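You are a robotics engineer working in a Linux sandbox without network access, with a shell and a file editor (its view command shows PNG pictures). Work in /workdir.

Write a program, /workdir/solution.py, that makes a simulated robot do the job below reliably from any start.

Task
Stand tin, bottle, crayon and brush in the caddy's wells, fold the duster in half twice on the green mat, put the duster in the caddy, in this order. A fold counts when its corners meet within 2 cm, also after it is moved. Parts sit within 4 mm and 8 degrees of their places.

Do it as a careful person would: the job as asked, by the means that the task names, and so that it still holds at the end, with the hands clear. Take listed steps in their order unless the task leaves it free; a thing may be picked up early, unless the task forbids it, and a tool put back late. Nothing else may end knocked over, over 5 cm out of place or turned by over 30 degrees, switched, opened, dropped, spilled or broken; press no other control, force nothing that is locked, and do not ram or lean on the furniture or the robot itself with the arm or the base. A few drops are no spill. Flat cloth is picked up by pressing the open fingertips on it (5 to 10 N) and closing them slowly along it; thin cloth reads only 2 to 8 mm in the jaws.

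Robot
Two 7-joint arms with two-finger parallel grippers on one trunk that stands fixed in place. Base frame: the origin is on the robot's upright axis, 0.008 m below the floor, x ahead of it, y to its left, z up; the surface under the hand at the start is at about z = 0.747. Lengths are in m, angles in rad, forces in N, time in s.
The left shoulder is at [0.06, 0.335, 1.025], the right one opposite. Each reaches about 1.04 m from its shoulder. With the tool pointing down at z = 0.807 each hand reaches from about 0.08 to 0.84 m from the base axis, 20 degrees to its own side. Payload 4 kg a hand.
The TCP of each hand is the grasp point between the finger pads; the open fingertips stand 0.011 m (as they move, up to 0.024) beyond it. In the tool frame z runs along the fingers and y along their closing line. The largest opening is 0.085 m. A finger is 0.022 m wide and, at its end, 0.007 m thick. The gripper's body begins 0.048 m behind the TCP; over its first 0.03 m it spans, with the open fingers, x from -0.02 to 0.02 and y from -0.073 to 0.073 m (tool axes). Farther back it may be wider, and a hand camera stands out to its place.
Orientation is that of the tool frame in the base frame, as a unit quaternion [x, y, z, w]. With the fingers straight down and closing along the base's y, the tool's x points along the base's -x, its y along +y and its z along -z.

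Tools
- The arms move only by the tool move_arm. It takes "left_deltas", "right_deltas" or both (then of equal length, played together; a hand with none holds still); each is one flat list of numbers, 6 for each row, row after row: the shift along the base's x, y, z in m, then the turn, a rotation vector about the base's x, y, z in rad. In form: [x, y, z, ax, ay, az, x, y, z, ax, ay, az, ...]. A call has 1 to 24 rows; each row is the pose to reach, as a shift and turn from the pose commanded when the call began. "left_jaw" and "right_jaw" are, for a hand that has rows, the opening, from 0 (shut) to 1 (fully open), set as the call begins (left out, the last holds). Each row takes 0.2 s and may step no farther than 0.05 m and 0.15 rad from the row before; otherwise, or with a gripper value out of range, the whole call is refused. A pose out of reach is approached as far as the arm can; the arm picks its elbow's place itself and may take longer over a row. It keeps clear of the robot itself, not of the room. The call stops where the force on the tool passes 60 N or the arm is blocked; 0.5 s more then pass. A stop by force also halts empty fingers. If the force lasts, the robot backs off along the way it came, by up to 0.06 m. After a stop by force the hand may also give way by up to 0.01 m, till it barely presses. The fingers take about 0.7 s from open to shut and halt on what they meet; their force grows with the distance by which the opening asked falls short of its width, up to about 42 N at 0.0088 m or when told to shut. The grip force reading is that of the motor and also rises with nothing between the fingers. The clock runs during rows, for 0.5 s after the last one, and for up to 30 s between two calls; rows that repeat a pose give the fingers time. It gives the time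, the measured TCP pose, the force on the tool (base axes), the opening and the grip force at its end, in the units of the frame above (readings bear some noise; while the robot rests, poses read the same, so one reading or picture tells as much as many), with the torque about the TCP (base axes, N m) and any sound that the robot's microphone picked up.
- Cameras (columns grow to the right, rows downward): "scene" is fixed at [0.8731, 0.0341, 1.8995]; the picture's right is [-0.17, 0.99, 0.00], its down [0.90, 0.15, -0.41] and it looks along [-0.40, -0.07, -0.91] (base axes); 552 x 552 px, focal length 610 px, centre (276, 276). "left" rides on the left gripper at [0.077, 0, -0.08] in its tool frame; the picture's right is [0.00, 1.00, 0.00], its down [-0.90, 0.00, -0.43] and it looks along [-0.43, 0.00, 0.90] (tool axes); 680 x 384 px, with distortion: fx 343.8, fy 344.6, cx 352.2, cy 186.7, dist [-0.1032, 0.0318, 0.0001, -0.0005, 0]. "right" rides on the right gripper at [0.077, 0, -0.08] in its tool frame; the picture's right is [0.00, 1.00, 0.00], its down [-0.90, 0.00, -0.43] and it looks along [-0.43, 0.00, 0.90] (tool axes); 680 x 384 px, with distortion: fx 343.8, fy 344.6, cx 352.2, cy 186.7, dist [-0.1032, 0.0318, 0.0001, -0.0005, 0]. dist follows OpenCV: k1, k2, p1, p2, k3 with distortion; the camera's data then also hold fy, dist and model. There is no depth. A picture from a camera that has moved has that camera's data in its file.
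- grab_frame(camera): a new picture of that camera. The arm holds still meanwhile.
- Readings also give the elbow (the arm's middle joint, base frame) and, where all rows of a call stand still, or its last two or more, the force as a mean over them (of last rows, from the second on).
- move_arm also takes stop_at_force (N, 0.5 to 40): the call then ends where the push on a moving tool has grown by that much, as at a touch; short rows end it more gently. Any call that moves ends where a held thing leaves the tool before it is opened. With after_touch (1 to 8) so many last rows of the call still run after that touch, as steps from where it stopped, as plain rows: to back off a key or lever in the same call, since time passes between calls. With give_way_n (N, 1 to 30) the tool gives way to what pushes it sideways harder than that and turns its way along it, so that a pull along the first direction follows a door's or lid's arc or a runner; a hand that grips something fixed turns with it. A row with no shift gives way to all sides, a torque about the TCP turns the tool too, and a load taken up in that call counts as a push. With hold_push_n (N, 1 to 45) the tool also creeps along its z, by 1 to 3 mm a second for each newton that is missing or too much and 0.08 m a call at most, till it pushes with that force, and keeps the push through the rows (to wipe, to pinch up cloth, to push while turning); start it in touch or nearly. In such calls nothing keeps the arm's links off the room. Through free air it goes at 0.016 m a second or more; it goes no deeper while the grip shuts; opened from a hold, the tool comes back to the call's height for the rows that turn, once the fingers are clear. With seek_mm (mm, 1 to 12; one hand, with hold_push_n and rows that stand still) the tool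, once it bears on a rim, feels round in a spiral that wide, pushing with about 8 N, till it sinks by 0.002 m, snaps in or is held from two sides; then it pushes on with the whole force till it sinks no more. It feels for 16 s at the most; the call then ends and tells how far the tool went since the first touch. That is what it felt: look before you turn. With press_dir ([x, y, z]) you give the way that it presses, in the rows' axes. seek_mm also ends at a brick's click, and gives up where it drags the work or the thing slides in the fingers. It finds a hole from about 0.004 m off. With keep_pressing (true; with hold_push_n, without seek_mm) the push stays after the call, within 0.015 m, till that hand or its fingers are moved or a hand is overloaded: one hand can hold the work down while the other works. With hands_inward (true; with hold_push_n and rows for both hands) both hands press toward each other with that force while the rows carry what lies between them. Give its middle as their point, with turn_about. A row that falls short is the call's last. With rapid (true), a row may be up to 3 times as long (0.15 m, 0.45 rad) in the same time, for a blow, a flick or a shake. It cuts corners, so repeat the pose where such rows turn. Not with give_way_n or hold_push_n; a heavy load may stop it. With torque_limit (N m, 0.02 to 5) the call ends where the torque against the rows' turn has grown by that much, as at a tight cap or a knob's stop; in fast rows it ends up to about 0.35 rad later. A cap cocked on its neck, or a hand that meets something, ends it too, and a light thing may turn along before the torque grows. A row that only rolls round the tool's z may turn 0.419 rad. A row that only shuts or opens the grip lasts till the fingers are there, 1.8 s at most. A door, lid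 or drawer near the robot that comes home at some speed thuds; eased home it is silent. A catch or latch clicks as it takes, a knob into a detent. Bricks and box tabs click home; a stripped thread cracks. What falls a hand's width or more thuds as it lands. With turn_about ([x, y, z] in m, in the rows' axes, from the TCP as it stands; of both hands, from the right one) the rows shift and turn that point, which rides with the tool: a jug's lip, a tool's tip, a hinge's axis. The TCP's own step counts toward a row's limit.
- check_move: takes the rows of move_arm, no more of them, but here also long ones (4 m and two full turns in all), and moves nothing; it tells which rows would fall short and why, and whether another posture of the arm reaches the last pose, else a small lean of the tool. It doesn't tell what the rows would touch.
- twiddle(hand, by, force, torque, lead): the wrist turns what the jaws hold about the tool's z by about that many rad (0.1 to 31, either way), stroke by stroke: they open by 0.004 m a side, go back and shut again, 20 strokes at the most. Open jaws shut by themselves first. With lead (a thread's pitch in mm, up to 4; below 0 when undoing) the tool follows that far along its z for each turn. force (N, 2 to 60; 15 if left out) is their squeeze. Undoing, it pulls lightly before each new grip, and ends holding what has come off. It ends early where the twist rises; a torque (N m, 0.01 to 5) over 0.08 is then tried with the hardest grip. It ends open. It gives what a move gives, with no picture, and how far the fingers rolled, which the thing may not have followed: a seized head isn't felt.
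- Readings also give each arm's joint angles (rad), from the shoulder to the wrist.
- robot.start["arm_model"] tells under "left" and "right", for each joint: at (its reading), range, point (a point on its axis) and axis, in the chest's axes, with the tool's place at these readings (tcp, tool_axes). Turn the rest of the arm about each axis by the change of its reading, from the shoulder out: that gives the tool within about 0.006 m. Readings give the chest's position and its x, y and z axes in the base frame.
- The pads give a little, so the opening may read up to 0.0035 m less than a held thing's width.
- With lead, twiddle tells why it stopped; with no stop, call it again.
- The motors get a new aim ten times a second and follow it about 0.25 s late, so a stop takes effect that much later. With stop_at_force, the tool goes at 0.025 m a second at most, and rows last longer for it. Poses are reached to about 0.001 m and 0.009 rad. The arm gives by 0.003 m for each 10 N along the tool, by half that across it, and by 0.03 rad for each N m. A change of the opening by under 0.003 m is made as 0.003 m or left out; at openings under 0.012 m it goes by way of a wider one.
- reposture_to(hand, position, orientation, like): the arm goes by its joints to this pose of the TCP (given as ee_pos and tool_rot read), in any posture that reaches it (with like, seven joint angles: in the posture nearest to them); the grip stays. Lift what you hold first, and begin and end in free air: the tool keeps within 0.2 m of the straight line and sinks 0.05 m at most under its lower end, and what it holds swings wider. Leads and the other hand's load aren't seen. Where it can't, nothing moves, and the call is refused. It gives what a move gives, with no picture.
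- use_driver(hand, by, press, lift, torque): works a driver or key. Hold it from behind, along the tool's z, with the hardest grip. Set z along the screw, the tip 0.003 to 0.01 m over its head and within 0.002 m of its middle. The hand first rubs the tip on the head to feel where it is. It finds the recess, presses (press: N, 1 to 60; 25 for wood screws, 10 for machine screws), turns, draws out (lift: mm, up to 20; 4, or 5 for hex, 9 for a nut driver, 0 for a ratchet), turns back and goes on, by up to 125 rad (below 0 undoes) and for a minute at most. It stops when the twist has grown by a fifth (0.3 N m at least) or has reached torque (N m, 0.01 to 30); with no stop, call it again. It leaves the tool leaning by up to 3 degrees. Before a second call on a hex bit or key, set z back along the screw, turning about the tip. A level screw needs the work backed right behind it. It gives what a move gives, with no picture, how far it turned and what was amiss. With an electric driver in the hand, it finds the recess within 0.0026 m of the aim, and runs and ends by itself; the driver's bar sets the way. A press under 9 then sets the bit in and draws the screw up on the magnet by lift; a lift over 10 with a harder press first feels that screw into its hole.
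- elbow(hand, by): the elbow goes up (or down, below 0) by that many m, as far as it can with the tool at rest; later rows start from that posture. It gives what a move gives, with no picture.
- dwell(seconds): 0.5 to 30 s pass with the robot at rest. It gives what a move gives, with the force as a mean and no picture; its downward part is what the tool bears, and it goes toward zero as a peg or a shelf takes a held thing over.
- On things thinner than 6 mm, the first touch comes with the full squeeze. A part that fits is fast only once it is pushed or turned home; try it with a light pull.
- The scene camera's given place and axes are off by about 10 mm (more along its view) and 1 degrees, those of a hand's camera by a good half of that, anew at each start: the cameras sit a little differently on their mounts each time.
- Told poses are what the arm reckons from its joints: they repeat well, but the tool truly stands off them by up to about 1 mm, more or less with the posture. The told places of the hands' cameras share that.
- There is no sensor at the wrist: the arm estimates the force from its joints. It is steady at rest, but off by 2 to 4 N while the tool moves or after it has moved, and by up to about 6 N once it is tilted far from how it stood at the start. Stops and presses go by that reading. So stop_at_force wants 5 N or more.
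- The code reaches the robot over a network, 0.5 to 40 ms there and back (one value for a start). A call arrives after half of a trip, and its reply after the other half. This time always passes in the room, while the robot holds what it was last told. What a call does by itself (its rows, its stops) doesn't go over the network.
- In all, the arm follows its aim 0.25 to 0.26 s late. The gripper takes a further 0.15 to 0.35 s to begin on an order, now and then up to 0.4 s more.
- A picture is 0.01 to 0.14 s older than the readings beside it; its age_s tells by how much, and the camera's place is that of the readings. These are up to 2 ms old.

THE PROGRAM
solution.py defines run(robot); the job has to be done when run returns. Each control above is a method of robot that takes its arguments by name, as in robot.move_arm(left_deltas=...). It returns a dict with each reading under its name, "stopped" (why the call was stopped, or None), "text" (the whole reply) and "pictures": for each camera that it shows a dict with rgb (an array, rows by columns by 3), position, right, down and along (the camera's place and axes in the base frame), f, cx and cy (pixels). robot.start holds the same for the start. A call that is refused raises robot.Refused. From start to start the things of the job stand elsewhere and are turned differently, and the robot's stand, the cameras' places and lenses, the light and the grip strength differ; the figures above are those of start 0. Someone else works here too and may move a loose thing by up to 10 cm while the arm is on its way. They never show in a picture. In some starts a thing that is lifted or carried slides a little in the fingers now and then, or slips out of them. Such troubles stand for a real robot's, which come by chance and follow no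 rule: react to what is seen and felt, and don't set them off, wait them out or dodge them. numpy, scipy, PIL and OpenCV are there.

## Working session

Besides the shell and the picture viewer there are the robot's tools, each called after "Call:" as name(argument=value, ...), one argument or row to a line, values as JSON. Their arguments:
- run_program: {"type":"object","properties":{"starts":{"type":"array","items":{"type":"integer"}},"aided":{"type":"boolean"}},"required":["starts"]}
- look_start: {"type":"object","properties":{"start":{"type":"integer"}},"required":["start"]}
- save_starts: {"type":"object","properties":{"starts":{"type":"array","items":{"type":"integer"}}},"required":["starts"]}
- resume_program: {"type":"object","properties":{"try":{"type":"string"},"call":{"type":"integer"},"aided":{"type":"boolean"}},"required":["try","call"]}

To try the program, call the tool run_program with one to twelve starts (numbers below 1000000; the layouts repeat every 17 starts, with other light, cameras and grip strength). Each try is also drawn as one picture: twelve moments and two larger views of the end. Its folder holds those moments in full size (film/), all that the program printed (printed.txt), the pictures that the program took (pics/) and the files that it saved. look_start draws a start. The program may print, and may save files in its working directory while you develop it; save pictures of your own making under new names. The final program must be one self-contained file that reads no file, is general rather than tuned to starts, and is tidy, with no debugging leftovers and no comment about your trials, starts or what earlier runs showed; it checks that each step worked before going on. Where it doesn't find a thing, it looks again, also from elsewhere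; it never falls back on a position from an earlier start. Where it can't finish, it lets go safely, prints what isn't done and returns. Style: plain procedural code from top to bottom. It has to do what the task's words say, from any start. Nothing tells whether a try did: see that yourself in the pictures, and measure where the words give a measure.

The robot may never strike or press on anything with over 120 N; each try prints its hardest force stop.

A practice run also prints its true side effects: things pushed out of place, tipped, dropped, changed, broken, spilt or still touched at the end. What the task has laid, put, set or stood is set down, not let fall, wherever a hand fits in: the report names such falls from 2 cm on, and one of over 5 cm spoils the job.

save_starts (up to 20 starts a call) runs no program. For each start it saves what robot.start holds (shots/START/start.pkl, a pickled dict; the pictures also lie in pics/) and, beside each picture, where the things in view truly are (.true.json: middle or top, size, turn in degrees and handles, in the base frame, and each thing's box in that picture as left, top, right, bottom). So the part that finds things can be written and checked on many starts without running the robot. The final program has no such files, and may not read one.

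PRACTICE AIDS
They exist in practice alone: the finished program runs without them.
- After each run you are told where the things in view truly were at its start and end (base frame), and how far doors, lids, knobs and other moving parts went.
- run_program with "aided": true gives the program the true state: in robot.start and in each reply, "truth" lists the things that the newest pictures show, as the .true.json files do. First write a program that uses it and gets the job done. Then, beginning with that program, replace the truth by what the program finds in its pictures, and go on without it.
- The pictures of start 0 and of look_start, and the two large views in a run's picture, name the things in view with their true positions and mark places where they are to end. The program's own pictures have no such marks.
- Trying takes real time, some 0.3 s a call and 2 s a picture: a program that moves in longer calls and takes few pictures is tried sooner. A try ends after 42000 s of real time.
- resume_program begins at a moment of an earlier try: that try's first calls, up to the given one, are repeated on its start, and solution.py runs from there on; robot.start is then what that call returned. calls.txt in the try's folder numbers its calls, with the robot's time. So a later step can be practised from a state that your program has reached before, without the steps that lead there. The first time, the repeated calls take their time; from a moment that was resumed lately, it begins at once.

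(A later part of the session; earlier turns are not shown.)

```bash
cd /workdir && cat dev/h_fold.py
```

```text
# ---------------------------------------------------------------- folding the duster

def bounds(sight, along):
    """The smallest rectangle round the outline: its middle, its axis nearest to `along`, and its size along and across that."""
    angle = np.radians(cv2.minAreaRect((1000 * sight["line"][:, :2]).astype(np.float32))[2])
    frame = [0, 0, bearing(along) + wrap(angle - bearing(along), np.pi / 2)]
    points = local(frame, sight["line"])
    return placed(frame, (points.min(0) + points.max(0)) / 2), heading(frame[2]), np.ptp(points, axis=0)[:2]


def fold_once(tips):
    """Lift the open duster by its middle line, so that its halves hang together, and lay them down as one.

    The crease comes toward the robot, and the right hand keeps hold of it. Gives the sight of it and the way the crease faces, or None."""
    centre = at_height(workplace([0.56, 0.19, 0], 0.075), 0)
    middles = (tips + np.roll(tips, 1, 0)) / 2
    k = np.argmax(local(S["work"], middles)[:, 1])
    line = middles[k] - middles[k - 2]
    along, crease = unit(line + np.cross(UP, middles[k - 1] - middles[k - 3])), -heading(bearing(centre + [0.2, 0, 0]))
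    spin = wrap(bearing(crease) - np.pi / 2 - bearing(along))
    ridges = {hand: (tips.mean(0) - SENSE[hand] * (line @ along / 2 - 0.035) * along, bearing(along)) for hand in HANDS}
    if not (take_cloth(ridges, spin, either_way=False)
            and lay_out(HANDS, spin, centre + 0.06 * crease, crease, SIDE / 2 - 0.02, over=0.01, comb=0.04, roll=0.45)):
        return None
    release(["left"], 0.045 * crease)
    travel("left", *overlook("left", centre), JAW)
    sight = read_duster([look("left")], centre, 0.36)
    if sight["area"] < 0.38 * SIDE ** 2:
        return None
    _, crease, size = bounds(sight, crease)
    print('FOLD1', size.round(3), 'area %.3f' % (sight["area"] / SIDE ** 2), gaps())  # DBG
    return (sight, crease) if np.hypot(2 * size[0] - SIDE, size[1] - SIDE) < 0.025 else None


def farthest(line, out):
    """The tip of an outline along `out`; where two layers end a little apart, the point between their tips."""
    return np.mean([line[np.argmax(line @ heading(bearing(out) + aside))] for aside in (-0.5, 0.5)], 0)


def corner_of(hand, near, first, second):
    """The outermost corner of the layers near this place along two directions, from the hand's camera; or None."""
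    line = read_duster([look(hand)], near, 0.08)["line"]
    if not len(line):
        return None
    line = line[np.linalg.norm(line - line[np.argmax(line @ (first + second))], axis=1) < 0.035]
    return at_height((line @ first).max() * first + (line @ second).max() * second, 0)


def corner_on_pad(hand, out):
    """How far the corner that lies on the finger toward `out` reaches up its pad, and beyond its middle; or None."""
    (place, axes), view = tool_pose(hand), look(hand)
    beyond, depth = [each.ravel() for each in np.meshgrid(np.arange(-0.004, 0.045, 0.0005), np.arange(0.004, 0.04, 0.0005))]
    face = np.sign(axes[:, 1] @ out) * (opening(hand) / 2 - 0.002)
    pad = np.stack([beyond, np.full_like(depth, face), tip_reach(opening(hand)) - depth], 1)
    cloth = sample(colours(view)["cloth"], project(view, place + pad @ axes.T)) > 0.9
    k = np.argmax(np.where(cloth, beyond + depth, -1))
    return (depth[k], beyond[k]) if cloth.sum() > 100 else None


def scoop_pose(spot, along, out, height=0.002, width=JAW, lean=SCOOP):
    """The tool pose that leans toward `out`, with its camera toward `along` and its lower fingertip at the spot."""
    axes = turn(lean * np.cross(UP, out)) @ tool_axes(bearing(along))
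    return tip_pose(spot - width / 2 * np.cos(lean) * out, height, axes, width)


def scoop_jaws(hand, spot, along, out, width):
    """Bring the jaws to this opening in steps, the lower finger staying at the spot."""
    for step in np.linspace(opening(hand), width, int(abs(width - opening(hand)) / 0.015) + 2)[1:]:
        if step > opening(hand):
            go(hand, *scoop_pose(spot, along, out, 0.004, step))
        set_jaw(hand, step, wait=2 if step else 4)
        go(hand, *scoop_pose(spot, along, out, 0.004, step))


def trace_crease(corner, along, out):
    """Let the crease run through the right hand's opened fingers up to this corner, and close on it there."""
    spot = corner - 0.016 * out - 0.018 * along
    held = at_height(fingertips("right"), 0)
    scoop_jaws("right", held, along, out, 0.028)
    if not go("right", *scoop_pose(spot - 0.05 * along, along, out, width=0.028), speed=0.06, wait=1):
        return False
    corner = corner_of("right", corner, along, out)
    if corner is None:
        return False
    spot += ((corner - spot) @ along - 0.018) * along
    go("right", *scoop_pose(spot, along, out, width=0.028), speed=0.04, wait=1)
    S['oc']('crease', "right")  # DBG
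    scoop_jaws("right", spot, along, out, 0.0)
    return holds_cloth("right", TWO_LAYERS)


def trace_hem(spot, corner, along, out):
    """Slip a finger of the left hand under the hem where it is raised, run it along to the corner, and close on both layers.

    Gives where the corner is in the fingers, as corner_on_pad does."""
    way_in = [scoop_pose(spot + step, along, out, height) for step, height in (
        (0.08 * out, 0.1), (0.06 * out, 0.02), (0.04 * out, 0.002), (0.0, 0.002), (0.025 * along, 0.002))]
    if not (travel("left", *way_in[0], JAW) and move(speed=0.07, wait=1, left=way_in[1:])):
        return None
    corner = corner_of("left", corner, along, out)
    if corner is None:
        return None
    spot = corner - 0.012 * along - 0.015 * out
    grip = go("left", *scoop_pose(spot, along, out), speed=0.04, wait=1) and corner_on_pad("left", out)
    S['oc']('traced %s' % mm(grip or 0), "left")  # DBG
    if grip:
        scoop_jaws("left", spot, along, out, 0.0)
    return grip if holds_cloth("left", TWO_LAYERS) else None


def fold_again(sight, crease):
    """Take the left end of the halved duster by its crease and its loose corners, and turn that half over onto the other.

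    Tells whether the hands held it all the way."""
    way = np.cross(UP, crease)
    closed, loose, target = [farthest(sight["line"], unit(out)) for out in (crease - way, -crease - way, way - crease)]
    oc = watcher(target, way)  # DBG
    S['oc'] = oc  # DBG

    def axes(hand, angle):
        if hand == "left":
            return turn((0.6 * np.cos(angle) + 0.15) * np.cross(way, UP)) @ tool_axes(bearing(-crease))
        return turn(0.65 * np.cross(UP, crease)) @ tool_axes(bearing(-way) - angle)

    def turn_over(marks):
        goals = {"left": target - (np.clip(grip[0], 0.012, 0.021) - 0.008) * way + grip[1] * crease,
                 "right": target - 0.017 * way + (SIDE / 2 - 0.023) * crease}
        return move(speed=0.08, wait=1, **{hand: [
            reaching_pose(hand, starts[hand] + part * (goals[hand] - starts[hand]), height, axes(hand, angle))
            for part, height, angle in marks] for hand in HANDS}) and all(map(holds_cloth, HANDS))

    travel("left", *scoop_pose(closed - 0.14 * way - 0.08 * crease, -crease, -way, 0.15))
    if not trace_crease(closed, -way, crease):
        return False
    starts = {"right": fingertips("right") + 0.01 * way - 0.02 * crease}
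    go("right", *reaching_pose("right", starts["right"], 0.065, axes("right", 0.3)), speed=0.05, wait=1)
    grip = trace_hem(starts["right"] - 0.018 * crease, loose, -crease, -way)
    if not grip:
        return False
    oc('closed', 'left')  # DBG
    starts["left"] = fingertips("left")
    if not turn_over([(0.15, 0.045, 1.0), (0.35, 0.085, 1.4), (0.55, 0.095, 1.9), (0.75, 0.07, 2.4), (0.88, 0.04, 2.8)]):
        return False
    target = corner_of("left", target, way, -crease)
    oc('aim %s' % target, 'left')  # DBG
    if target is None or not turn_over([(1.0, 0.005, 3.14)]):
        return False
    oc('down', 'left')  # DBG
    set_jaw("right", 0.016)
    go("right", *reaching_pose("right", fingertips("right") + 0.02 * crease, 0.01, axes("right", 3.14), 0.016), speed=0.05)
    go("right", *reaching_pose("right", fingertips("right") + 0.03 * crease + 0.02 * way, 0.05, axes("right", 3.14), 0.016), speed=0.05)
    oc('right off', 'left')  # DBG
    park("right")
    shift("left", 0.003 * UP, width=0.014, wait=4)
    go("left", *reaching_pose("left", fingertips("left") + 0.012 * way, 0.04, axes("left", 3.14), 0.016), speed=0.05)
    oc('away', 'left')  # DBG
    return True


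def is_square(sight):
    """Whether the outline is that of the twice folded duster with its layers on one another."""
    size = bounds(sight, heading(0))[2]
    return np.abs(size - SIDE / 2 - 0.003).max() < 0.011 and sight["area"] > 0.938 * size.prod()


def slide_duster(hand, middle, goal, spin):
    """Press the open fingertips on the folded duster's middle, and slide that to the goal, turning it by `spin`.

    Gives where the middle got to and how far it was turned."""
    width, yaw = 0.07, bearing((middle + goal) / 2 - SHOULDER[hand]) - spin / 2

    def pose(part, height):
        return reaching_pose(hand, middle + part * (goal - middle), ground(goal) + height, tool_axes(yaw + part * spin), width)

    park(other_hand(hand))
    if not travel(hand, *pose(0, 0.11), width):
        return middle, 0.0
    go(hand, *pose(0, 0.03))
    go(hand, *pose(0, 0.006), speed=0.05)
    move(wait=4, **PRESS, **standing([hand]))
    move(speed=0.04, wait=1, **PRESS, **{hand: [pose(part, 0.003) for part in np.linspace(0, 1, 2 + int(abs(spin) / 0.08))[1:]]})
    shift(hand, 0.045 * UP, speed=0.08)
    return at_height(fingertips(hand), 0), wrap(wrist_yaw(hand) - yaw)


def overhang_place(edge):
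    """A place on the bench's edge clear of the caddy, and a way off the bench there that keeps the right wrist off the left arm."""
    rim = local(edge, placed(S["caddy"], outline(*CADDY_HALF, 0, 0, 0.01)[0]))
    place = placed(edge, [0, max(local(edge, [0.32, 0.13, 0])[1], rim[:, 1].max() + 0.145), 0])
    return place, -heading(edge[2] + 4 * max(place[1] - 0.19, 0))


def take_overhang(place, out):
    """Bring a finger of the right hand up under the corner that hangs over the bench's edge at this place, and close on it.

    Close to the robot's stand the hand leans less. Tells whether all four layers are held; if not, they are let go."""
    along, spot, lean = np.cross(out, UP), place + 0.004 * out, np.interp(place[0], [0.235, 0.29], [0.5, SCOOP])
    depth = min(JAW * np.sin(lean) - 0.009, 0.046)
    under = max(OVERHANG + 0.012 - (depth - 0.006) * np.tan(lean), 0.01)
    oc = watcher(place, out)  # DBG
    way = [scoop_pose(place + away * out, along, out, height, lean=lean) for away, height in (
        (OVERHANG + 0.014, 0.13), (OVERHANG + 0.014, -0.008), (under, -depth), (0.7 * under, -0.012))]
    park("left")
    reposture("right", *scoop_pose(spot - 0.16 * out, along, out, 0.18))
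    if travel("right", *way[0], JAW) and go("right", *way[1], JAW, speed=0.08, wait=1):
        oc('over', 'right')  # DBG
        go("right", *way[2], speed=0.025, wait=1, stop_at_force=10)
        oc('under %.2f %.3f %.3f' % (lean, depth, under), 'right')  # DBG
        if move(speed=0.025, wait=1, stop_at_force=10, right=[way[3], scoop_pose(spot, along, out)]):
            print('on pad', mm(corner_on_pad("right", out) or 0)); oc('up', 'right')  # DBG
            scoop_jaws("right", spot, along, out, 0.0)
            oc('shut', 'right')  # DBG
            if holds_cloth("right", FOUR_LAYERS):
                return True
            scoop_jaws("right", spot, along, out, 0.03)
        shift("right", OVERHANG * out, speed=0.04)
    return False


def lay_in_tray(out):
    """Hang the folded duster from the held corner, which points along `out`, and draw it into the tray over a corner of the rim.

    Tells whether the hand held it all the way."""
    hold, length, tray = at_height(fingertips("right"), 0), SIDE / np.sqrt(2) - OVERHANG, placed(S["caddy"], TRAY)
    direction = max((heading(S["caddy"][2] + quarter * np.pi / 4) for quarter in (1, 3)), key=lambda each: each @ out)
    lifts = [(hold - back * out, height, 0.0, roll * np.cross(UP, out)) for back, height, roll in (
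        (0.025, 0.045, 0.5), (0.035, 0.07, 0.4), (0.115, length, 0.1), (0.125, length + 0.1, 0.0))]
    spin = wrap(bearing(direction) - bearing(out))
    if not (carry_cloth(["right"], lifts, speed=0.08, wait=2) and lay_out(
            ["right"], spin, tray + 0.07 * direction, direction, length, roll=0.4, floor=TRAY_FLOOR + 0.002, over=0.08)):
        return False
    snap('right', fingertips('right'), 0.1); print('LAID', opening('right'), gaps())  # DBG
    release(["right"], 0.025 * direction)
    return True


def square_in_tray():
    """Slide the duster to the tray's middle if it lies askew. Tells whether it then lies inside the rim as it was folded."""
    for slides_left in (2, 1, 0):
        sight = see_duster(placed(S["caddy"], TRAY))
        frame = find_caddy(sight["views"][-1])
        S["caddy"] = S["caddy"] if frame is None else frame
        tray = placed(S["caddy"], TRAY)
        middle, side, size = bounds(sight, heading(S["caddy"][2]))
        spin, reach = wrap(S["caddy"][2] - bearing(side)), np.abs(local(S["caddy"], sight["line"]) - TRAY)[:, :2].max()
        print('STOWED', size.round(3), 'area %.3f' % (sight["area"] / SIDE ** 2), gaps(), 'fill %.3f' % (sight['area'] / size.prod()), round(reach, 3), 'off', mm(middle - tray), 'turn %.0f' % np.degrees(spin))  # DBG
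        if not slides_left or reach < TRAY_HALF - 0.012 or size.max() > 0.18 or np.linalg.norm(middle - tray) > 0.06:
            return is_square(sight) and reach < TRAY_HALF
        slide_duster("right", middle, tray, spin)


def stow_duster(sight, crease):
    """Slide the twice folded duster till its loose corners hang over the bench's edge, take it by them and lay it in the tray.

    Tells whether its corners met, and it lies there as it was folded."""
    middle, loose = sight["line"].mean(0), bearing(crease) + 0.75 * np.pi
    for _ in range(5):
        sight = see_duster(middle)
        middle, side, _ = bounds(sight, heading(loose + np.pi / 4))
        size = _  # DBG
        loose = bearing(side) - np.pi / 4
        print('FOLD2', size.round(3), 'area %.3f' % (sight["area"] / SIDE ** 2), gaps(), 'fill %.3f' % (sight["area"] / size.prod()), own(heading(loose)), middle.round(3), round(loose, 3))  # DBG
        if not is_square(sight):
            return False
        place, out = overhang_place(find_bench_edge(sight["views"]))
        spin, staging = wrap(bearing(out) - loose), place - 0.145 * out
        print('   goal', staging.round(3), round(spin, 3), mm(local(S["mat"], place)), place.round(3))  # DBG
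        if abs(spin) < 0.2 and np.linalg.norm(staging - middle) < 0.025:
            goal = place + OVERHANG * out - turn(spin * UP) @ (farthest(sight["line"], heading(loose)) - middle)
            middle, turned = slide_duster("left", middle, goal, spin)
            loose, spin = loose + turned, spin - turned
            check_caddy([0, 0, CADDY_TOP])
            if np.linalg.norm(middle - goal) < 0.005 and take_overhang(place, out):
                return lay_in_tray(out) and square_in_tray()
        middle, turned = slide_duster("left", middle, staging, spin)
        loose += turned
    return False


def put_duster_away():
    """Spread the duster, fold it twice and stow it; where a step goes wrong, begin again with spreading it."""
    S["work"] = workplace([0.53, 0.12, 0], 0.07)
    print('CLOTH', S["work"].round(3))  # DBG
    for attempt in range(8):
        tips = spread_duster(np.vstack([S["heap"], at_height(S["work"], 0)]).mean(0), anew=attempt > 0)
        print('FLAT', S["now"]["time"])  # DBG
        halved = fold_once(tips)
        if halved and fold_again(*halved) and stow_duster(*halved):
            return
        print('REDO', S["now"]["time"], [opening(h) for h in HANDS]); peek()  # DBG
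        put_down()
        if S["now"]["time"] > S.get('redo', 1e9): break  # DBG
    raise RuntimeError("the duster would not stay folded")
```

```bash
cd /workdir && cat dev/z_run.py dev/y24.py dev/x_dbg.py; ls dev/st
```

```text
# ---------------------------------------------------------------- the job

def give_up():
    """Lower what the hands still hold till it bears, and let go of it."""
    for hand in HANDS:
        if ONE_LAYER < opening(hand) < 0.06:
            shift(hand, min(S["table"] + 0.01 - fingertips(hand)[2], 0) * UP, stop_at_force=6)
            let_go(hand, opening(hand))


def run(robot):
    S.clear()
    S.update(robot=robot, now=robot.start, table=TABLE_GUESS, poses={}, gains={})
    S["mount"] = {camera: np.zeros(6) for camera in HANDS + ("scene",)}
    S.update(limit=2300, redo=2000, n=turn_number())  # DBG
    to_do = [f"stand the {name} in its well" for name in THINGS] + ["fold the duster twice and put it in the caddy"]
    try:
        learn_bench()
        for name in THINGS:
            stand_thing(name)
            to_do.pop(0)
        put_duster_away()
        to_do.pop(0)
        to_do += [f"stand the {name} in its well" for name in THINGS if not stands_in_well(name)]
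    except Exception as trouble:
        import traceback; traceback.print_exc(file=LOG); traceback.print_exc()  # DBG
        print("Stopped:", trouble)
        give_up()
    for hand in HANDS:
        park(hand)
    for step in to_do:
        print("Not done:", step)
    save()  # DBG


def run(robot):
    import glob
    t = robot.start['time']
    f = min(glob.glob('/workdir/dev/st/*.pkl'), key=lambda f: abs(int(f.split('/')[-1][:-4]) - t))
    S.clear(); S.update(pickle.load(open(f, 'rb'))); S.update(robot=robot, now=robot.start)
    real = robot.move_arm
    class R:
        def __getattr__(self, k): return getattr(robot, k)
        def move_arm(self, **k):
            if S['now']['time'] > t + 200: raise RuntimeError('limit')
            return real(**k)
    S['robot'] = R()
    try:
        if t < 150:
            S['poses']['bottle'] = (np.array([0.6, -0.1, S['table']]), np.eye(3)); stand_thing('bottle')
        elif t < 300:
            stand_thing('brush')
        else:
            centre = at_height(workplace([0.56, 0.19, 0], 0.075), 0); crease = -heading(bearing(centre + [0.2, 0, 0]))
            sight = read_duster([look("left")], centre, 0.36)
            _, crease, size = bounds(sight, crease)
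            print('FOLD1', size.round(3), gaps())
            if fold_again(sight, crease):
                sight = see_duster(sight["line"].mean(0)); size = bounds(sight, crease)[2]
                print('FOLD2', size.round(3), gaps(), 'fill %.3f' % (sight["area"] / size.prod()), is_square(sight))
    except Exception:
        import traceback; traceback.print_exc(file=LOG)
    print('END', S['now']['time'] - t); save()


import pickle, time, sys
PICS = []
NAMES = {'tin': 'wax tin', 'bottle': 'oil bottle', 'crayon': 'filler crayon', 'brush': 'buffing brush'}
np.set_printoptions(suppress=True, linewidth=200)
def keep(view, reply):
    f = sys._getframe(2); tags = []
    while f is not None and len(tags) < 3: tags.append(f.f_code.co_name); f = f.f_back
    PICS.append(dict(view, truth=reply.get('truth'), tag='<'.join(tags), t=S['now']['time'], S={k: (dict(v) if isinstance(v, dict) else v) for k, v in S.items() if k not in ('robot', 'now', 'truth', 'oc')}))
    for t in reply.get('truth') or []:
        S.setdefault('truth', {})[t['name'] + ('' if 'centre' in t else ' top')] = t
def tr(name, key=None):
    t = S.get('truth', {}).get(NAMES.get(name, name))
    if t is None: return np.nan if key else ''
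    return np.array(t[key]) if key else ' '.join(str(t[k]) for k in ('centre', 'yaw', 'tilt', 'own_corners', 'lies_open') if k in t)
def save():
    pickle.dump(PICS, open('pics.pkl', 'wb'))
def say(tag, h):
    n = S['now']
    extra = [l for l in n['text'].split('\n') if not l.startswith(('left_', 'right_', 'time', 'chest', 'left joints', 'right joints'))]
    print(tag, n['time'], h, n[h + '_ee_pos'], 'F', n[h + '_ft_force'], 'w', n[h + '_gripper_width'], 'gf', n[h + '_gripper_force'], 'q', np.round(n[h + '_joint angles'], 1).tolist(), [e[:150] for e in extra] or '')
_print = print
LOG = open('log.txt', 'w')
def print(*a):
    _print('%3d' % len(PICS), *a, file=LOG, flush=True)

MOVES = open('moves.txt', 'w')
def trace(paths):
    n = S['now']
    for h in paths: _print(len(PICS), n['time'], h, n[h + '_ee_pos'], np.round(n[h + '_joint angles'], 1).tolist(), n[h + '_ft_force'], n[h + '_gripper_width'], file=MOVES, flush=True)

def ortho(views, centre, half, n=360):
    g = level_grid(centre, half, 2 * half / n, 0.001)[:n, :n][::-1, ::-1]
    num = den = 0
    for k, v in enumerate(views):
        px = project(v, g); w = (sample(unhidden(v), px) + 1e-3) * sample(np.ones(v['rgb'].shape[:2]), px) * (1 if k == 0 else 1e-2)
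        num = num + sample(v['rgb'], px) * w[..., None]; den = den + w[..., None]
    a = np.ascontiguousarray((num / np.maximum(den, 1e-9)).astype(np.uint8))
    return a, lambda p: (int((centre[1] + half - p[1]) / (2 * half) * n - .5), int((centre[0] + half - p[0]) / (2 * half) * n - .5))
def sketch(s, centre, half):
    if half > .3 and len(s['line']): centre = (s['line'].max(0) + s['line'].min(0)) / 2; half = max(.13, np.ptp(s['line'], axis=0).max() / 2 + .03)
    a, px = ortho(s['views'], centre, half)
    for p in s['line'][::2]: cv2.circle(a, px(p), 0, (0, 255, 255))
    for c in s['corners']: cv2.circle(a, px(c['tip']), 3, (255, 0, 0)); cv2.putText(a, '%d' % (100 * c['rating']), px(c['tip']), 0, .45, (255, 255, 255))
    oc = tr('duster', 'own_corners')
    if np.ndim(oc):
        for p in oc: cv2.drawMarker(a, px(p), (0, 0, 255), cv2.MARKER_CROSS, 7)
        for c in s['corners']:
            if c['rating'] > .08: print('      corner', c['tip'][:2].round(3), 'r %.2f' % c['rating'], np.round(c['info'], 1), 'd %.0f' % (1000 * np.linalg.norm(oc - c['tip'], axis=1).min()))
    print('  duster area %.4f' % s['area'], tr('duster'))
    cv2.putText(a, str(len(PICS)), (3, 14), 0, .5, (255, 255, 255))
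    cv2.imwrite('d%03d.png' % len(PICS), a[..., ::-1])
def peek():
    a = look('scene')['rgb']; a = cv2.resize(a[60:500, 80:520], (360, 360), interpolation=cv2.INTER_AREA)
    print('  peek', [opening(h) for h in HANDS], tr('duster'))
    cv2.putText(a, str(len(PICS)), (3, 14), 0, .5, (255, 255, 255)); cv2.imwrite('d%03d.png' % len(PICS), a[..., ::-1])
def resume(robot):
    import glob
    d = min((pickle.load(open(f, 'rb')) for f in glob.glob('/workdir/dev/rp/*.pkl')), key=lambda d: abs(d['t'] - robot.start['time']) / 100 + np.linalg.norm(d['p'] - robot.start['left_ee_pos']))
    S.clear(); S.update(d['S']); S.update(robot=robot, now=robot.start); S.setdefault('grip', {})
def snap(hand, p, half=0.06):
    v = look(hand); c = project(v, p); r = int(half * v['f'] / np.linalg.norm(p - v['position']))
    a = cv2.getRectSubPix(v['rgb'], (2 * r, 2 * r), (float(c[0]), float(c[1]))); a = cv2.resize(a, (360, 360), interpolation=cv2.INTER_CUBIC)
    cv2.putText(a, str(len(PICS)), (3, 14), 0, .5, (255, 255, 255)); cv2.imwrite('d%03d.png' % len(PICS), a[..., ::-1])
def gaps():
    c = tr('duster', 'own_corners')
    if not np.ndim(c): return ''
    return 'gaps %s z %s' % ([int(1000 * np.linalg.norm(c[i] - c[j])) for i, j in ((0, 1), (2, 3), (1, 2), (3, 0), (0, 2), (1, 3))], (1000 * (c[:, 2] - S['table'])).round())
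def mm(a): return np.round(1000 * np.array(a)).astype(int)
def peek():
    v = look('scene'); p = tr('duster', 'centre'); c = project(v, p); r = int(0.22 * v['f'] / np.linalg.norm(p - v['position']))
    a = cv2.getRectSubPix(v['rgb'], (2 * r, 2 * r), (float(c[0]), float(c[1]))); a = cv2.resize(a, (360, 360), interpolation=cv2.INTER_CUBIC)
    print('  peek', [opening(h) for h in HANDS], gaps())
    cv2.putText(a, str(len(PICS)), (3, 14), 0, .5, (255, 255, 255)); cv2.imwrite('d%03d.png' % len(PICS), a[..., ::-1])
def own(out):
    c = tr('duster', 'own_corners')
    return mm(local([*c.mean(0)[:2], bearing(out)], c)).tolist() if np.ndim(c) else ''
def turn_number():
    import os
    k = len(os.listdir('/workdir/dev/count')); open('/workdir/dev/count/%d' % k, 'w'); return k
def watcher(origin, way):
    frame = [*origin[:2], bearing(way)]
    def oc(tag, hand='scene', half=0.07):
        peek() if hand == 'scene' else snap(hand, fingertips(hand), half)
        c = tr('duster', 'own_corners')
        print('  ', tag, mm(local(frame, c)).tolist() if np.ndim(c) else '', [opening(h) for h in HANDS])
    return oc
def kinks():
    c = tr('duster', 'own_corners')
    if not np.ndim(c): return ''
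    d = c[0] - c.mean(0)
    r = min((least_squares(lambda p: (p[:2] + SIDE / 2 ** .5 * np.array([heading(p[2] + sg * k * np.pi / 2)[:2] for k in range(4)]) - c[:, :2]).ravel(), np.r_[c.mean(0)[:2], bearing(d)], loss='cauchy', f_scale=.005) for sg in (1, -1)), key=lambda r: r.cost)
    return ' '.join('%d/%d' % (1000 * e, 1000 * z) for e, z in zip(np.linalg.norm(r.fun.reshape(4, 2), axis=1), c[:, 2] - S['table']))
def peek():
    v = look('scene'); p = tr('duster', 'centre'); p = p if np.ndim(p) else at_height(S['work'], 0); c = project(v, p); r = int(0.25 * v['f'] / np.linalg.norm(p - v['position']))
    a = cv2.getRectSubPix(v['rgb'], (2 * r, 2 * r), (float(c[0]), float(c[1]))); a = cv2.resize(a, (360, 360), interpolation=cv2.INTER_CUBIC)
    print('  peek', [opening(h) for h in HANDS], gaps())
    cv2.putText(a, str(len(PICS)), (3, 14), 0, .5, (255, 255, 255)); cv2.imwrite('d%03d.png' % len(PICS), a[..., ::-1])
def show(tag, p):
    v = PICS[-1]; a = v['rgb'].copy(); c = tr('duster', 'own_corners')
    if np.ndim(c):
        for q in project(v, c): cv2.drawMarker(a, (int(q[0]), int(q[1])), (0, 0, 255), cv2.MARKER_CROSS, 7)
    if p is not None: cv2.circle(a, tuple(int(x) for x in project(v, p)), 4, (255, 0, 0))
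    print('  ', tag, None if p is None else mm(p - S['table'] * UP), '' if p is None or not np.ndim(c) else 'err %s next %d' % (mm(p - c[np.argmin(c[:, 2])]), 1000 * np.diff(np.sort(c[:, 2]))[0]), [opening(h) for h in HANDS])
    a = np.ascontiguousarray(a[:360, 172:532][::(1 if v['down'][2] < 0.5 else -1), ::(1 if v['down'][2] < 0.5 else -1)]); cv2.putText(a, '%d %s' % (len(PICS), tag), (3, 14), 0, .5, (255, 255, 255)); cv2.imwrite('d%03d.png' % len(PICS), a[..., ::-1])
VARS = [dict(pitch=0.75, depth=0.02, gape=0.03, off=0.05), dict(pitch=0.4, depth=0.015, gape=0.04, off=0.05), dict(pitch=0.75, depth=0.01, gape=0.04, off=0.05)]
def fan():
    r = fingertips('right'); v = look('right')
    a = np.ascontiguousarray(v['rgb'][:360, 172:532]); c = tr('duster', 'own_corners')
    if np.ndim(c):
        for q in project(v, c): cv2.drawMarker(a, (int(q[0]) - 172, int(q[1])), (0, 0, 255), cv2.MARKER_CROSS, 7)
        print('FAN', mm(local([*r[:2], wrist_yaw("right") - np.pi / 2], c)).tolist())
    cv2.putText(a, str(len(PICS)), (3, 14), 0, .5, (255, 255, 255)); cv2.imwrite('d%03d.png' % len(PICS), a[..., ::-1])
    return True
132.pkl
187.pkl
255.pkl
410.pkl
497.pkl
855.pkl
```

```bash
cd /workdir && cat dev/f_cloth.py dev/g_spread.py
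```

```text
# ---------------------------------------------------------------- handling cloth

def tip_pose(spot, height, axes, width=0.0):
    """The tool pose whose fingertips are over the spot, their lowest edge at this height."""
    dip = np.abs(axes[2, :2]) @ [0.011, 0.007 + width / 2]
    return at_height(spot, height + dip) - tip_reach(width) * axes[:, 2], axes


def reaching_pose(hand, spot, height, axes, width=0.0):
    """As tip_pose, the tool leaning as far as the arm needs."""
    leaned = [outward(hand, spot, lean) @ axes for lean in sorted(np.arange(-10, 20) * 0.05, key=abs)]
    poses = [tip_pose(spot, height, each, width) for each in leaned]
    nearest = poses[-1] if arm_angles(hand, *poses[0])[0] < 0.47 else poses[0]
    return next((pose for pose in poses if in_reach(hand, *pose) and in_reach(hand, pose[0] + 0.03 * UP, pose[1])), nearest)


def standing(hands, by=0.0):
    return {hand: [(tool_pose(hand)[0] + by, tool_pose(hand)[1])] for hand in hands}


def hands_for(first, second):
    """The hands that reach these two places without crossing."""
    return HANDS if bearing(first + [0.2, 0, 0]) > bearing(second + [0.2, 0, 0]) else HANDS[::-1]


def level_pose(hand, spot, height, yaw):
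    """A tool pose with this yaw that has both fingertips equally high over the spot, or None."""
    poses = [tip_pose(spot, height, tool_axes(yaw, lean)) for lean in sorted(np.arange(-12, 13) * 0.05, key=abs)]
    return next((pose for pose in poses if in_reach(hand, *pose) and in_reach(hand, pose[0] + 0.04 * UP, pose[1])), None)


def pinch_axes(hand, spot, ridge, spin=0.0, either_way=True):
    """Tool axes that pinch a ridge with this bearing at the spot, with wrist room to turn it by `spin`; or None."""
    points, choices = obstacles(None), []
    for yaw in [ridge, ridge + np.pi][:1 + either_way]:
        twist = wrap(yaw - bearing(spot - SHOULDER[hand]))
        twist = max(abs(twist), abs(twist + spin))
        pose = level_pose(hand, spot, 0.0, yaw)
        if pose and clearance(*pose, PINCH + 0.012, points) > 0.003:
            choices.append((0.1 * twist + 3 * max(twist - 2.2, 0) + 0.2 * SENSE[hand] * pose[1][1, 0], pose[1]))
    return min(choices, key=lambda choice: choice[0], default=(0, None))[1]


def fingertips(hand):
    place, axes = tool_pose(hand)
    return place + tip_reach(0) * axes[:, 2]


def holds_cloth(hand, least=ONE_LAYER):
    return least < opening(hand) < 0.02


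def pinch(grips):
    """Press the open fingertips down at each hand's (spot, axes), close them along the cloth and lift a little.

    A hand that comes up empty tries again with a wider opening. Tells whether all hold the cloth."""
    empty = grips
    for width in PINCH + 0.006 * np.arange(3):
        for height, speed in ((0.03, 0.15), (0.0045, 0.05)):
            if not move(speed=speed, jaws=dict.fromkeys(empty, width),
                        **{hand: [tip_pose(spot, height + 2 * ground(spot), axes, width)] for hand, (spot, axes) in empty.items()}):
                return False
        places = {hand: tool_pose(hand)[0] for hand in empty}
        for step in [width] + list(np.arange(width - 0.008, 0.012, -0.008)) + [0.0]:
            move(wait=5 if step in (width, 0.0) else 1, jaws=dict.fromkeys(empty, step), **dict(PRESS, hold_push_n=10),
                 **{hand: [(np.r_[places[hand][:2], tool_pose(hand)[0][2]], grips[hand][1])] for hand in empty})
        move(speed=0.05, wait=1, **standing(empty, 0.018 * UP))
        print('   pinched', mm(width), {hand: (grips[hand][0][:2].round(3).tolist(), opening(hand)) for hand in empty})  # DBG
        empty = {hand: grip for hand, grip in grips.items() if not holds_cloth(hand, TWO_LAYERS)}
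        if not empty:
            return True
    return False


def release(hands, stroke):
    """Open the fingers a little, stroke the ridge that they held down along `stroke`, and lift them off the cloth."""
    move(jaws=dict.fromkeys(hands, 0.016), wait=4, **standing(hands, 0.003 * UP))
    move(speed=0.08, **{hand: [reaching_pose(hand, fingertips(hand) + part * stroke, height, tool_pose(hand)[1], 0.016)
                               for part, height in ((0.3, 0.008), (1, 0.008), (1, 0.05))] for hand in hands})


def unpinch(hands):
    """Open the fingers and draw them out of the cloth."""
    move(wait=4, jaws={hand: max(opening(hand), 0.024) for hand in hands}, **standing(hands, 0.004 * UP))
    poses = {hand: tool_pose(hand) for hand in hands}
    move(speed=0.08, **{hand: [(place + 0.035 * UP - 0.06 * axes[:, 2] * [1, 1, 0], axes)] for hand, (place, axes) in poses.items()})


def take_cloth(ridges, spin, either_way=True):
    """Pinch up a ridge at each hand's (spot, bearing), with wrist room to turn it by `spin`. Tells whether the hands hold it."""
    grips = {hand: (spot, pinch_axes(hand, spot, ridge, spin, either_way)) for hand, (spot, ridge) in ridges.items()}
    if any(axes is None for _, axes in grips.values()):
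        print('   no axes', ridges)  # DBG
        return False
    poses = {hand: reaching_pose(hand, spot, 0.11, axes) for hand, (spot, axes) in grips.items()}
    if len(poses) > 1:
        travel_both(poses, PINCH)
    for hand, pose in poses.items():
        if not is_at(hand, *pose) and not travel(hand, *pose, PINCH):
            return False
        if abs(S["now"][hand + "_joint angles"][2] - 0.1) > 0.25:
            reposture(hand, *pose)
    return pinch(grips)


def carry_cloth(hands, steps, **options):
    """Carry the held cloth through steps of (middle of the grips, height, turn from now, swing). Tells whether the hands held."""
    middle = np.mean([fingertips(hand) for hand in hands], 0)
    paths = {hand: [] for hand in hands}
    for hand in hands:
        for centre, height, spin, swing in steps:
            arm = turn(spin * UP) @ (fingertips(hand) - middle) * [1, 1, 0]
            out = bearing(centre + arm - SHOULDER[hand])
            axes = turn(swing * np.ones(3)) @ tool_axes(np.clip(wrist_yaw(hand) + spin, out - 2.75, out + 2.75))
            paths[hand].append(reaching_pose(hand, centre + arm, height, axes))
    return move(**paths, **options) and all(map(holds_cloth, hands))


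def hang_up(hands, spin, place, height):
    """Lift the pinched cloth to this height over the place, turning it by `spin`. Tells whether the hands held."""
    middle = np.mean([fingertips(hand) for hand in hands], 0)
    steps = [(middle + part * (place - middle), min(height, 0.32 + 0.34 * part), part * spin, 0.0) for part in np.linspace(0, 1, 5)]
    if sys._getframe(2).f_code.co_name == 'lay_in_tray': return carry_cloth(hands, steps, speed=0.14, wait=4) and fan()  # DBG
    return carry_cloth(hands, steps, speed=0.14, wait=4)


def lay_out(hands, spin, end, direction, length, over, comb=0.0, roll=0.0, floor=0.0):
    """Lift the pinched cloth `over` higher than it needs to hang free, turn it by `spin`, and draw it down along `direction`.

    It hangs by `length`; its lower edge first trails for `comb`, which closes the layers. The middle of the grips comes down
    at `end`, with the fingertips pointing back by `roll`. Tells whether they held."""
    drops = [(end - back * direction, floor + height, 0.0, rolled * roll * np.cross(UP, direction)) for back, height, rolled in (
        (length + comb + 0.05, length + 0.025, 0), (length + comb + 0.042, length + 0.003, 0), (length + comb + 0.03, length - 0.005, 0),
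        (length + 0.025, length - 0.009, 0), (length, length - 0.02, 0), (length / 2, length / 2, 0.5), (0.015, 0.025, 0.9), (0, 0.01, 1))]
    return hang_up(hands, spin, drops[0][0], drops[0][1] + over) and carry_cloth(hands, drops, speed=0.08, wait=1)


def touch_pose(hand, spot, height):
    """The tool pose that has the shut fingertips at this height over the spot, with the camera on the hand's own side."""
    return reaching_pose(hand, spot, height, tool_axes(S["work"][2] - SENSE[hand] * np.pi / 2))


def drag(ways):
    """Press the shut fingertips on the cloth and draw it over the mat; `ways` has a start and an end for each hand."""
    starts = {hand: [touch_pose(hand, way[0], height) for height in (0.05, 0.02, 0.01, 0.004)] for hand, way in ways.items()}
    if move(speed=0.15, jaws=dict.fromkeys(ways, 0.0), **starts):
        move(wait=3, **PRESS, **standing(ways))
        move(speed=0.06, **PRESS, **{hand: [touch_pose(hand, way[1], 0.0015)] for hand, way in ways.items()})
    move(speed=0.12, **standing(ways, 0.045 * UP))


# ---------------------------------------------------------------- spreading the duster

def corner_toward(sight, out):
    """The corner at which the outline reaches farthest along `out`, or None where it ends blunt."""
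    end = (sight["line"] @ out).max(initial=-1)
    pointed = [each for each in sight["corners"] if each["pointed"] and each["tip"] @ out > end - 0.008 and each["inward"] @ out < -0.85]
    return max(pointed, key=lambda corner: corner["rating"], default=None)


def fetch_duster(sight):
    """Lift the duster by any place at which the fingers have room, and lay it on the workplace."""
    spots = level_grid(sight["line"].mean(0), 0.2, 0.015, 0).reshape(-1, 3)
    border = sight["line"][:, :2].astype(np.float32)
    inside = np.array([cv2.pointPolygonTest(border, (float(x), float(y)), True) for x, y, _ in spots])
    for spot in spots[np.argsort(-inside)[:np.sum(inside > 0.012)]]:
        for hand in sorted(HANDS, key=lambda each: np.linalg.norm(spot - SHOULDER[each])):
            for ridge in bearing(spot - SHOULDER[hand]) + np.array([0, 0.8, -0.8]):
                if ground(spot) < CADDY_TOP and pinch_axes(hand, spot, ridge) is not None:
                    print('   fetch', hand)  # DBG
                    park(other_hand(hand))
                    if take_cloth({hand: (spot, ridge)}, 0.0):
                        direction = heading(S["work"][2] + 0.8)
                        lay_out([hand], 0.0, at_height(S["work"], 0) + 0.19 * direction, direction, 0.24, over=0.18)
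                    return


def lay_anew(sight, choice):
    """Shake the duster out, lifting it by one of the best places at its edge; where the left hand finds none, fetch it first."""
    ridges = [(spot, ridge) for spot, ridge in hem_ridges(sight) if abs(wrap(ridge - bearing(spot - SHOULDER["left"]) + 0.25)) < 2.6
              and not ground(spot) and pinch_axes("left", spot, ridge, either_way=False) is not None]
    if len(ridges) > 5:
        shake_out(*ridges[2 * choice])
    else:
        fetch_duster(sight)
    put_down()


def put_down():
    """Lay down what the hands still hold of the duster, let go, and draw the fingers out of it.

    An empty hand close by comes down with the other, as the duster may be caught on it."""
    holding = [hand for hand in HANDS if holds_cloth(hand)]
    held = fingertips(holding[-1]) if holding else at_height(S["work"], 0)
    hands = [hand for hand in HANDS if np.linalg.norm((fingertips(hand) - held)[:2]) < 0.32]
    if holding and (held[2] > S["table"] + 0.11 or ground(held)):
        move(wait=3, jaws={other_hand(holding[-1]): 0.03}, **standing(HANDS))
        way = 0.13 if local(S["work"], held)[0] < 0.06 else -0.13
        marks = [(held, np.clip(held[2] - S["table"], 0.3, 0.45)),
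                 (placed(S["work"], [-way, 0, 0]), 0.3), (placed(S["work"], [way, 0, 0]), 0.012)]
        apart = (len(hands) - 1) * np.array([0, 0.11, 0])
        move(speed=0.15, **{hand: [reaching_pose(hand, spot - SENSE[hand] * apart, height, tool_axes(-0.8 * SENSE[hand]))
                                   for spot, height in marks] for hand in hands})
    elif held[2] > S["table"] + 0.02:
        move(speed=0.08, **{hand: [reaching_pose(hand, fingertips(hand), 0.01, tool_pose(hand)[1])] for hand in holding})
    unpinch(HANDS)


def diagonals(sight):
    """The four directions in which the corners of a nearly open duster should point, anticlockwise."""
    angle = np.radians(cv2.minAreaRect((1000 * sight["line"][:, :2]).astype(np.float32))[2])
    return [heading(angle + np.pi / 4 + quarter * np.pi / 2) for quarter in range(4)]


def dog_ear(sight, out):
    """For the corner of the nearly open duster that should point along `out`: where it is folded, how deep, and the way it unfolds."""
    line = sight["line"]
    line = line[np.linalg.norm(line - line[np.argmax(line @ out)], axis=1) < 0.12]
    frame = [0, 0, bearing(out) - np.pi / 4]
    square = placed(frame, local(frame, line).max(0))
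    gaps = np.linalg.norm(line - square, axis=1)
    near = line[gaps < gaps.min() + 0.004].mean(0)
    return near, gaps.min(), unit((square - near) * [1, 1, 0] + 0.01 * out)


def pull_flat(ways):
    """Draw two opposite corners apart, each from a start to an end."""
    ways = dict(zip(hands_for(ways[0][0], ways[1][0]), ways))
    travel_both({hand: touch_pose(hand, ways[hand][0], 0.12) for hand in HANDS}, 0.0)
    drag(ways)


def spread_duster(centre, anew):
    """Get the duster to lie open and flat on the mat; with `anew` it is laid out at least once. Gives its corners, anticlockwise."""
    pulls, misses = 0, 0
    rim = placed(S["caddy"], outline(*CADDY_HALF, 0, 0, 0.01)[0])
    for round_ in range(40):
        if S["now"]["time"] > S.get('limit', 1e9): break  # DBG
        sight = see_duster(centre)
        centre, outs, share = sight["line"].mean(0), diagonals(sight), sight["area"] / SIDE ** 2
        corners = [corner_toward(sight, out) for out in outs]
        ears = [dog_ear(sight, out) for out in outs]
        tips = np.array([corner["tip"] if corner else near + depth * out for corner, (near, depth, out) in zip(corners, ears)])
        folded = [0.0 if corner else ear[1] for corner, ear in zip(corners, ears)]
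        sides = np.linalg.norm(tips - np.roll(tips, 1, 0), axis=1)
        spans = np.linalg.norm(tips[:2] - tips[2:], axis=1)
        lenience = 0.002 * min(misses, 6)
        free = sight["clear"].all() and np.linalg.norm(sight["line"][:, None] - rim, axis=-1).min() > 0.03
        nearly = free and not anew and share > 0.82 and max(folded) < 0.012 + lenience
        print('ROUND', round_, S["now"]["time"], 'area %.2f' % share, ''.join(str(int(bool(c))) for c in corners), 'h', mm([end_height(sight["views"], ear[0], out) for ear, out in zip(ears, outs)]), 'depth', mm([e[1] for e in ears]), mm(sides), mm(spans), free, kinks() if share > .8 else '')  # DBG
        square = share > 0.96 - 4 * lenience and sides.min() > SIDE - 0.008 - lenience and np.ptp(spans) < 0.008 + lenience
        if nearly and square and (all(corners) or misses > 12):
            return tips
        if nearly and pulls < 2:
            ways = [(tip - (0.021 + depth) * out, tips.mean(0) + (SIDE / np.sqrt(2) - 0.019 - depth) * out)
                    for tip, depth, out in zip(tips, folded, outs)]
            for first in np.argsort(spans):
                pull_flat(ways[first::2])
            pulls, misses = pulls + 1, misses + pulls
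        else:
            lay_anew(sight, round_ % 3)
            centre, anew, pulls, misses = at_height(S["work"], 0), False, 0, misses + (share > 0.88)
    raise RuntimeError("the duster would not lie flat")
```

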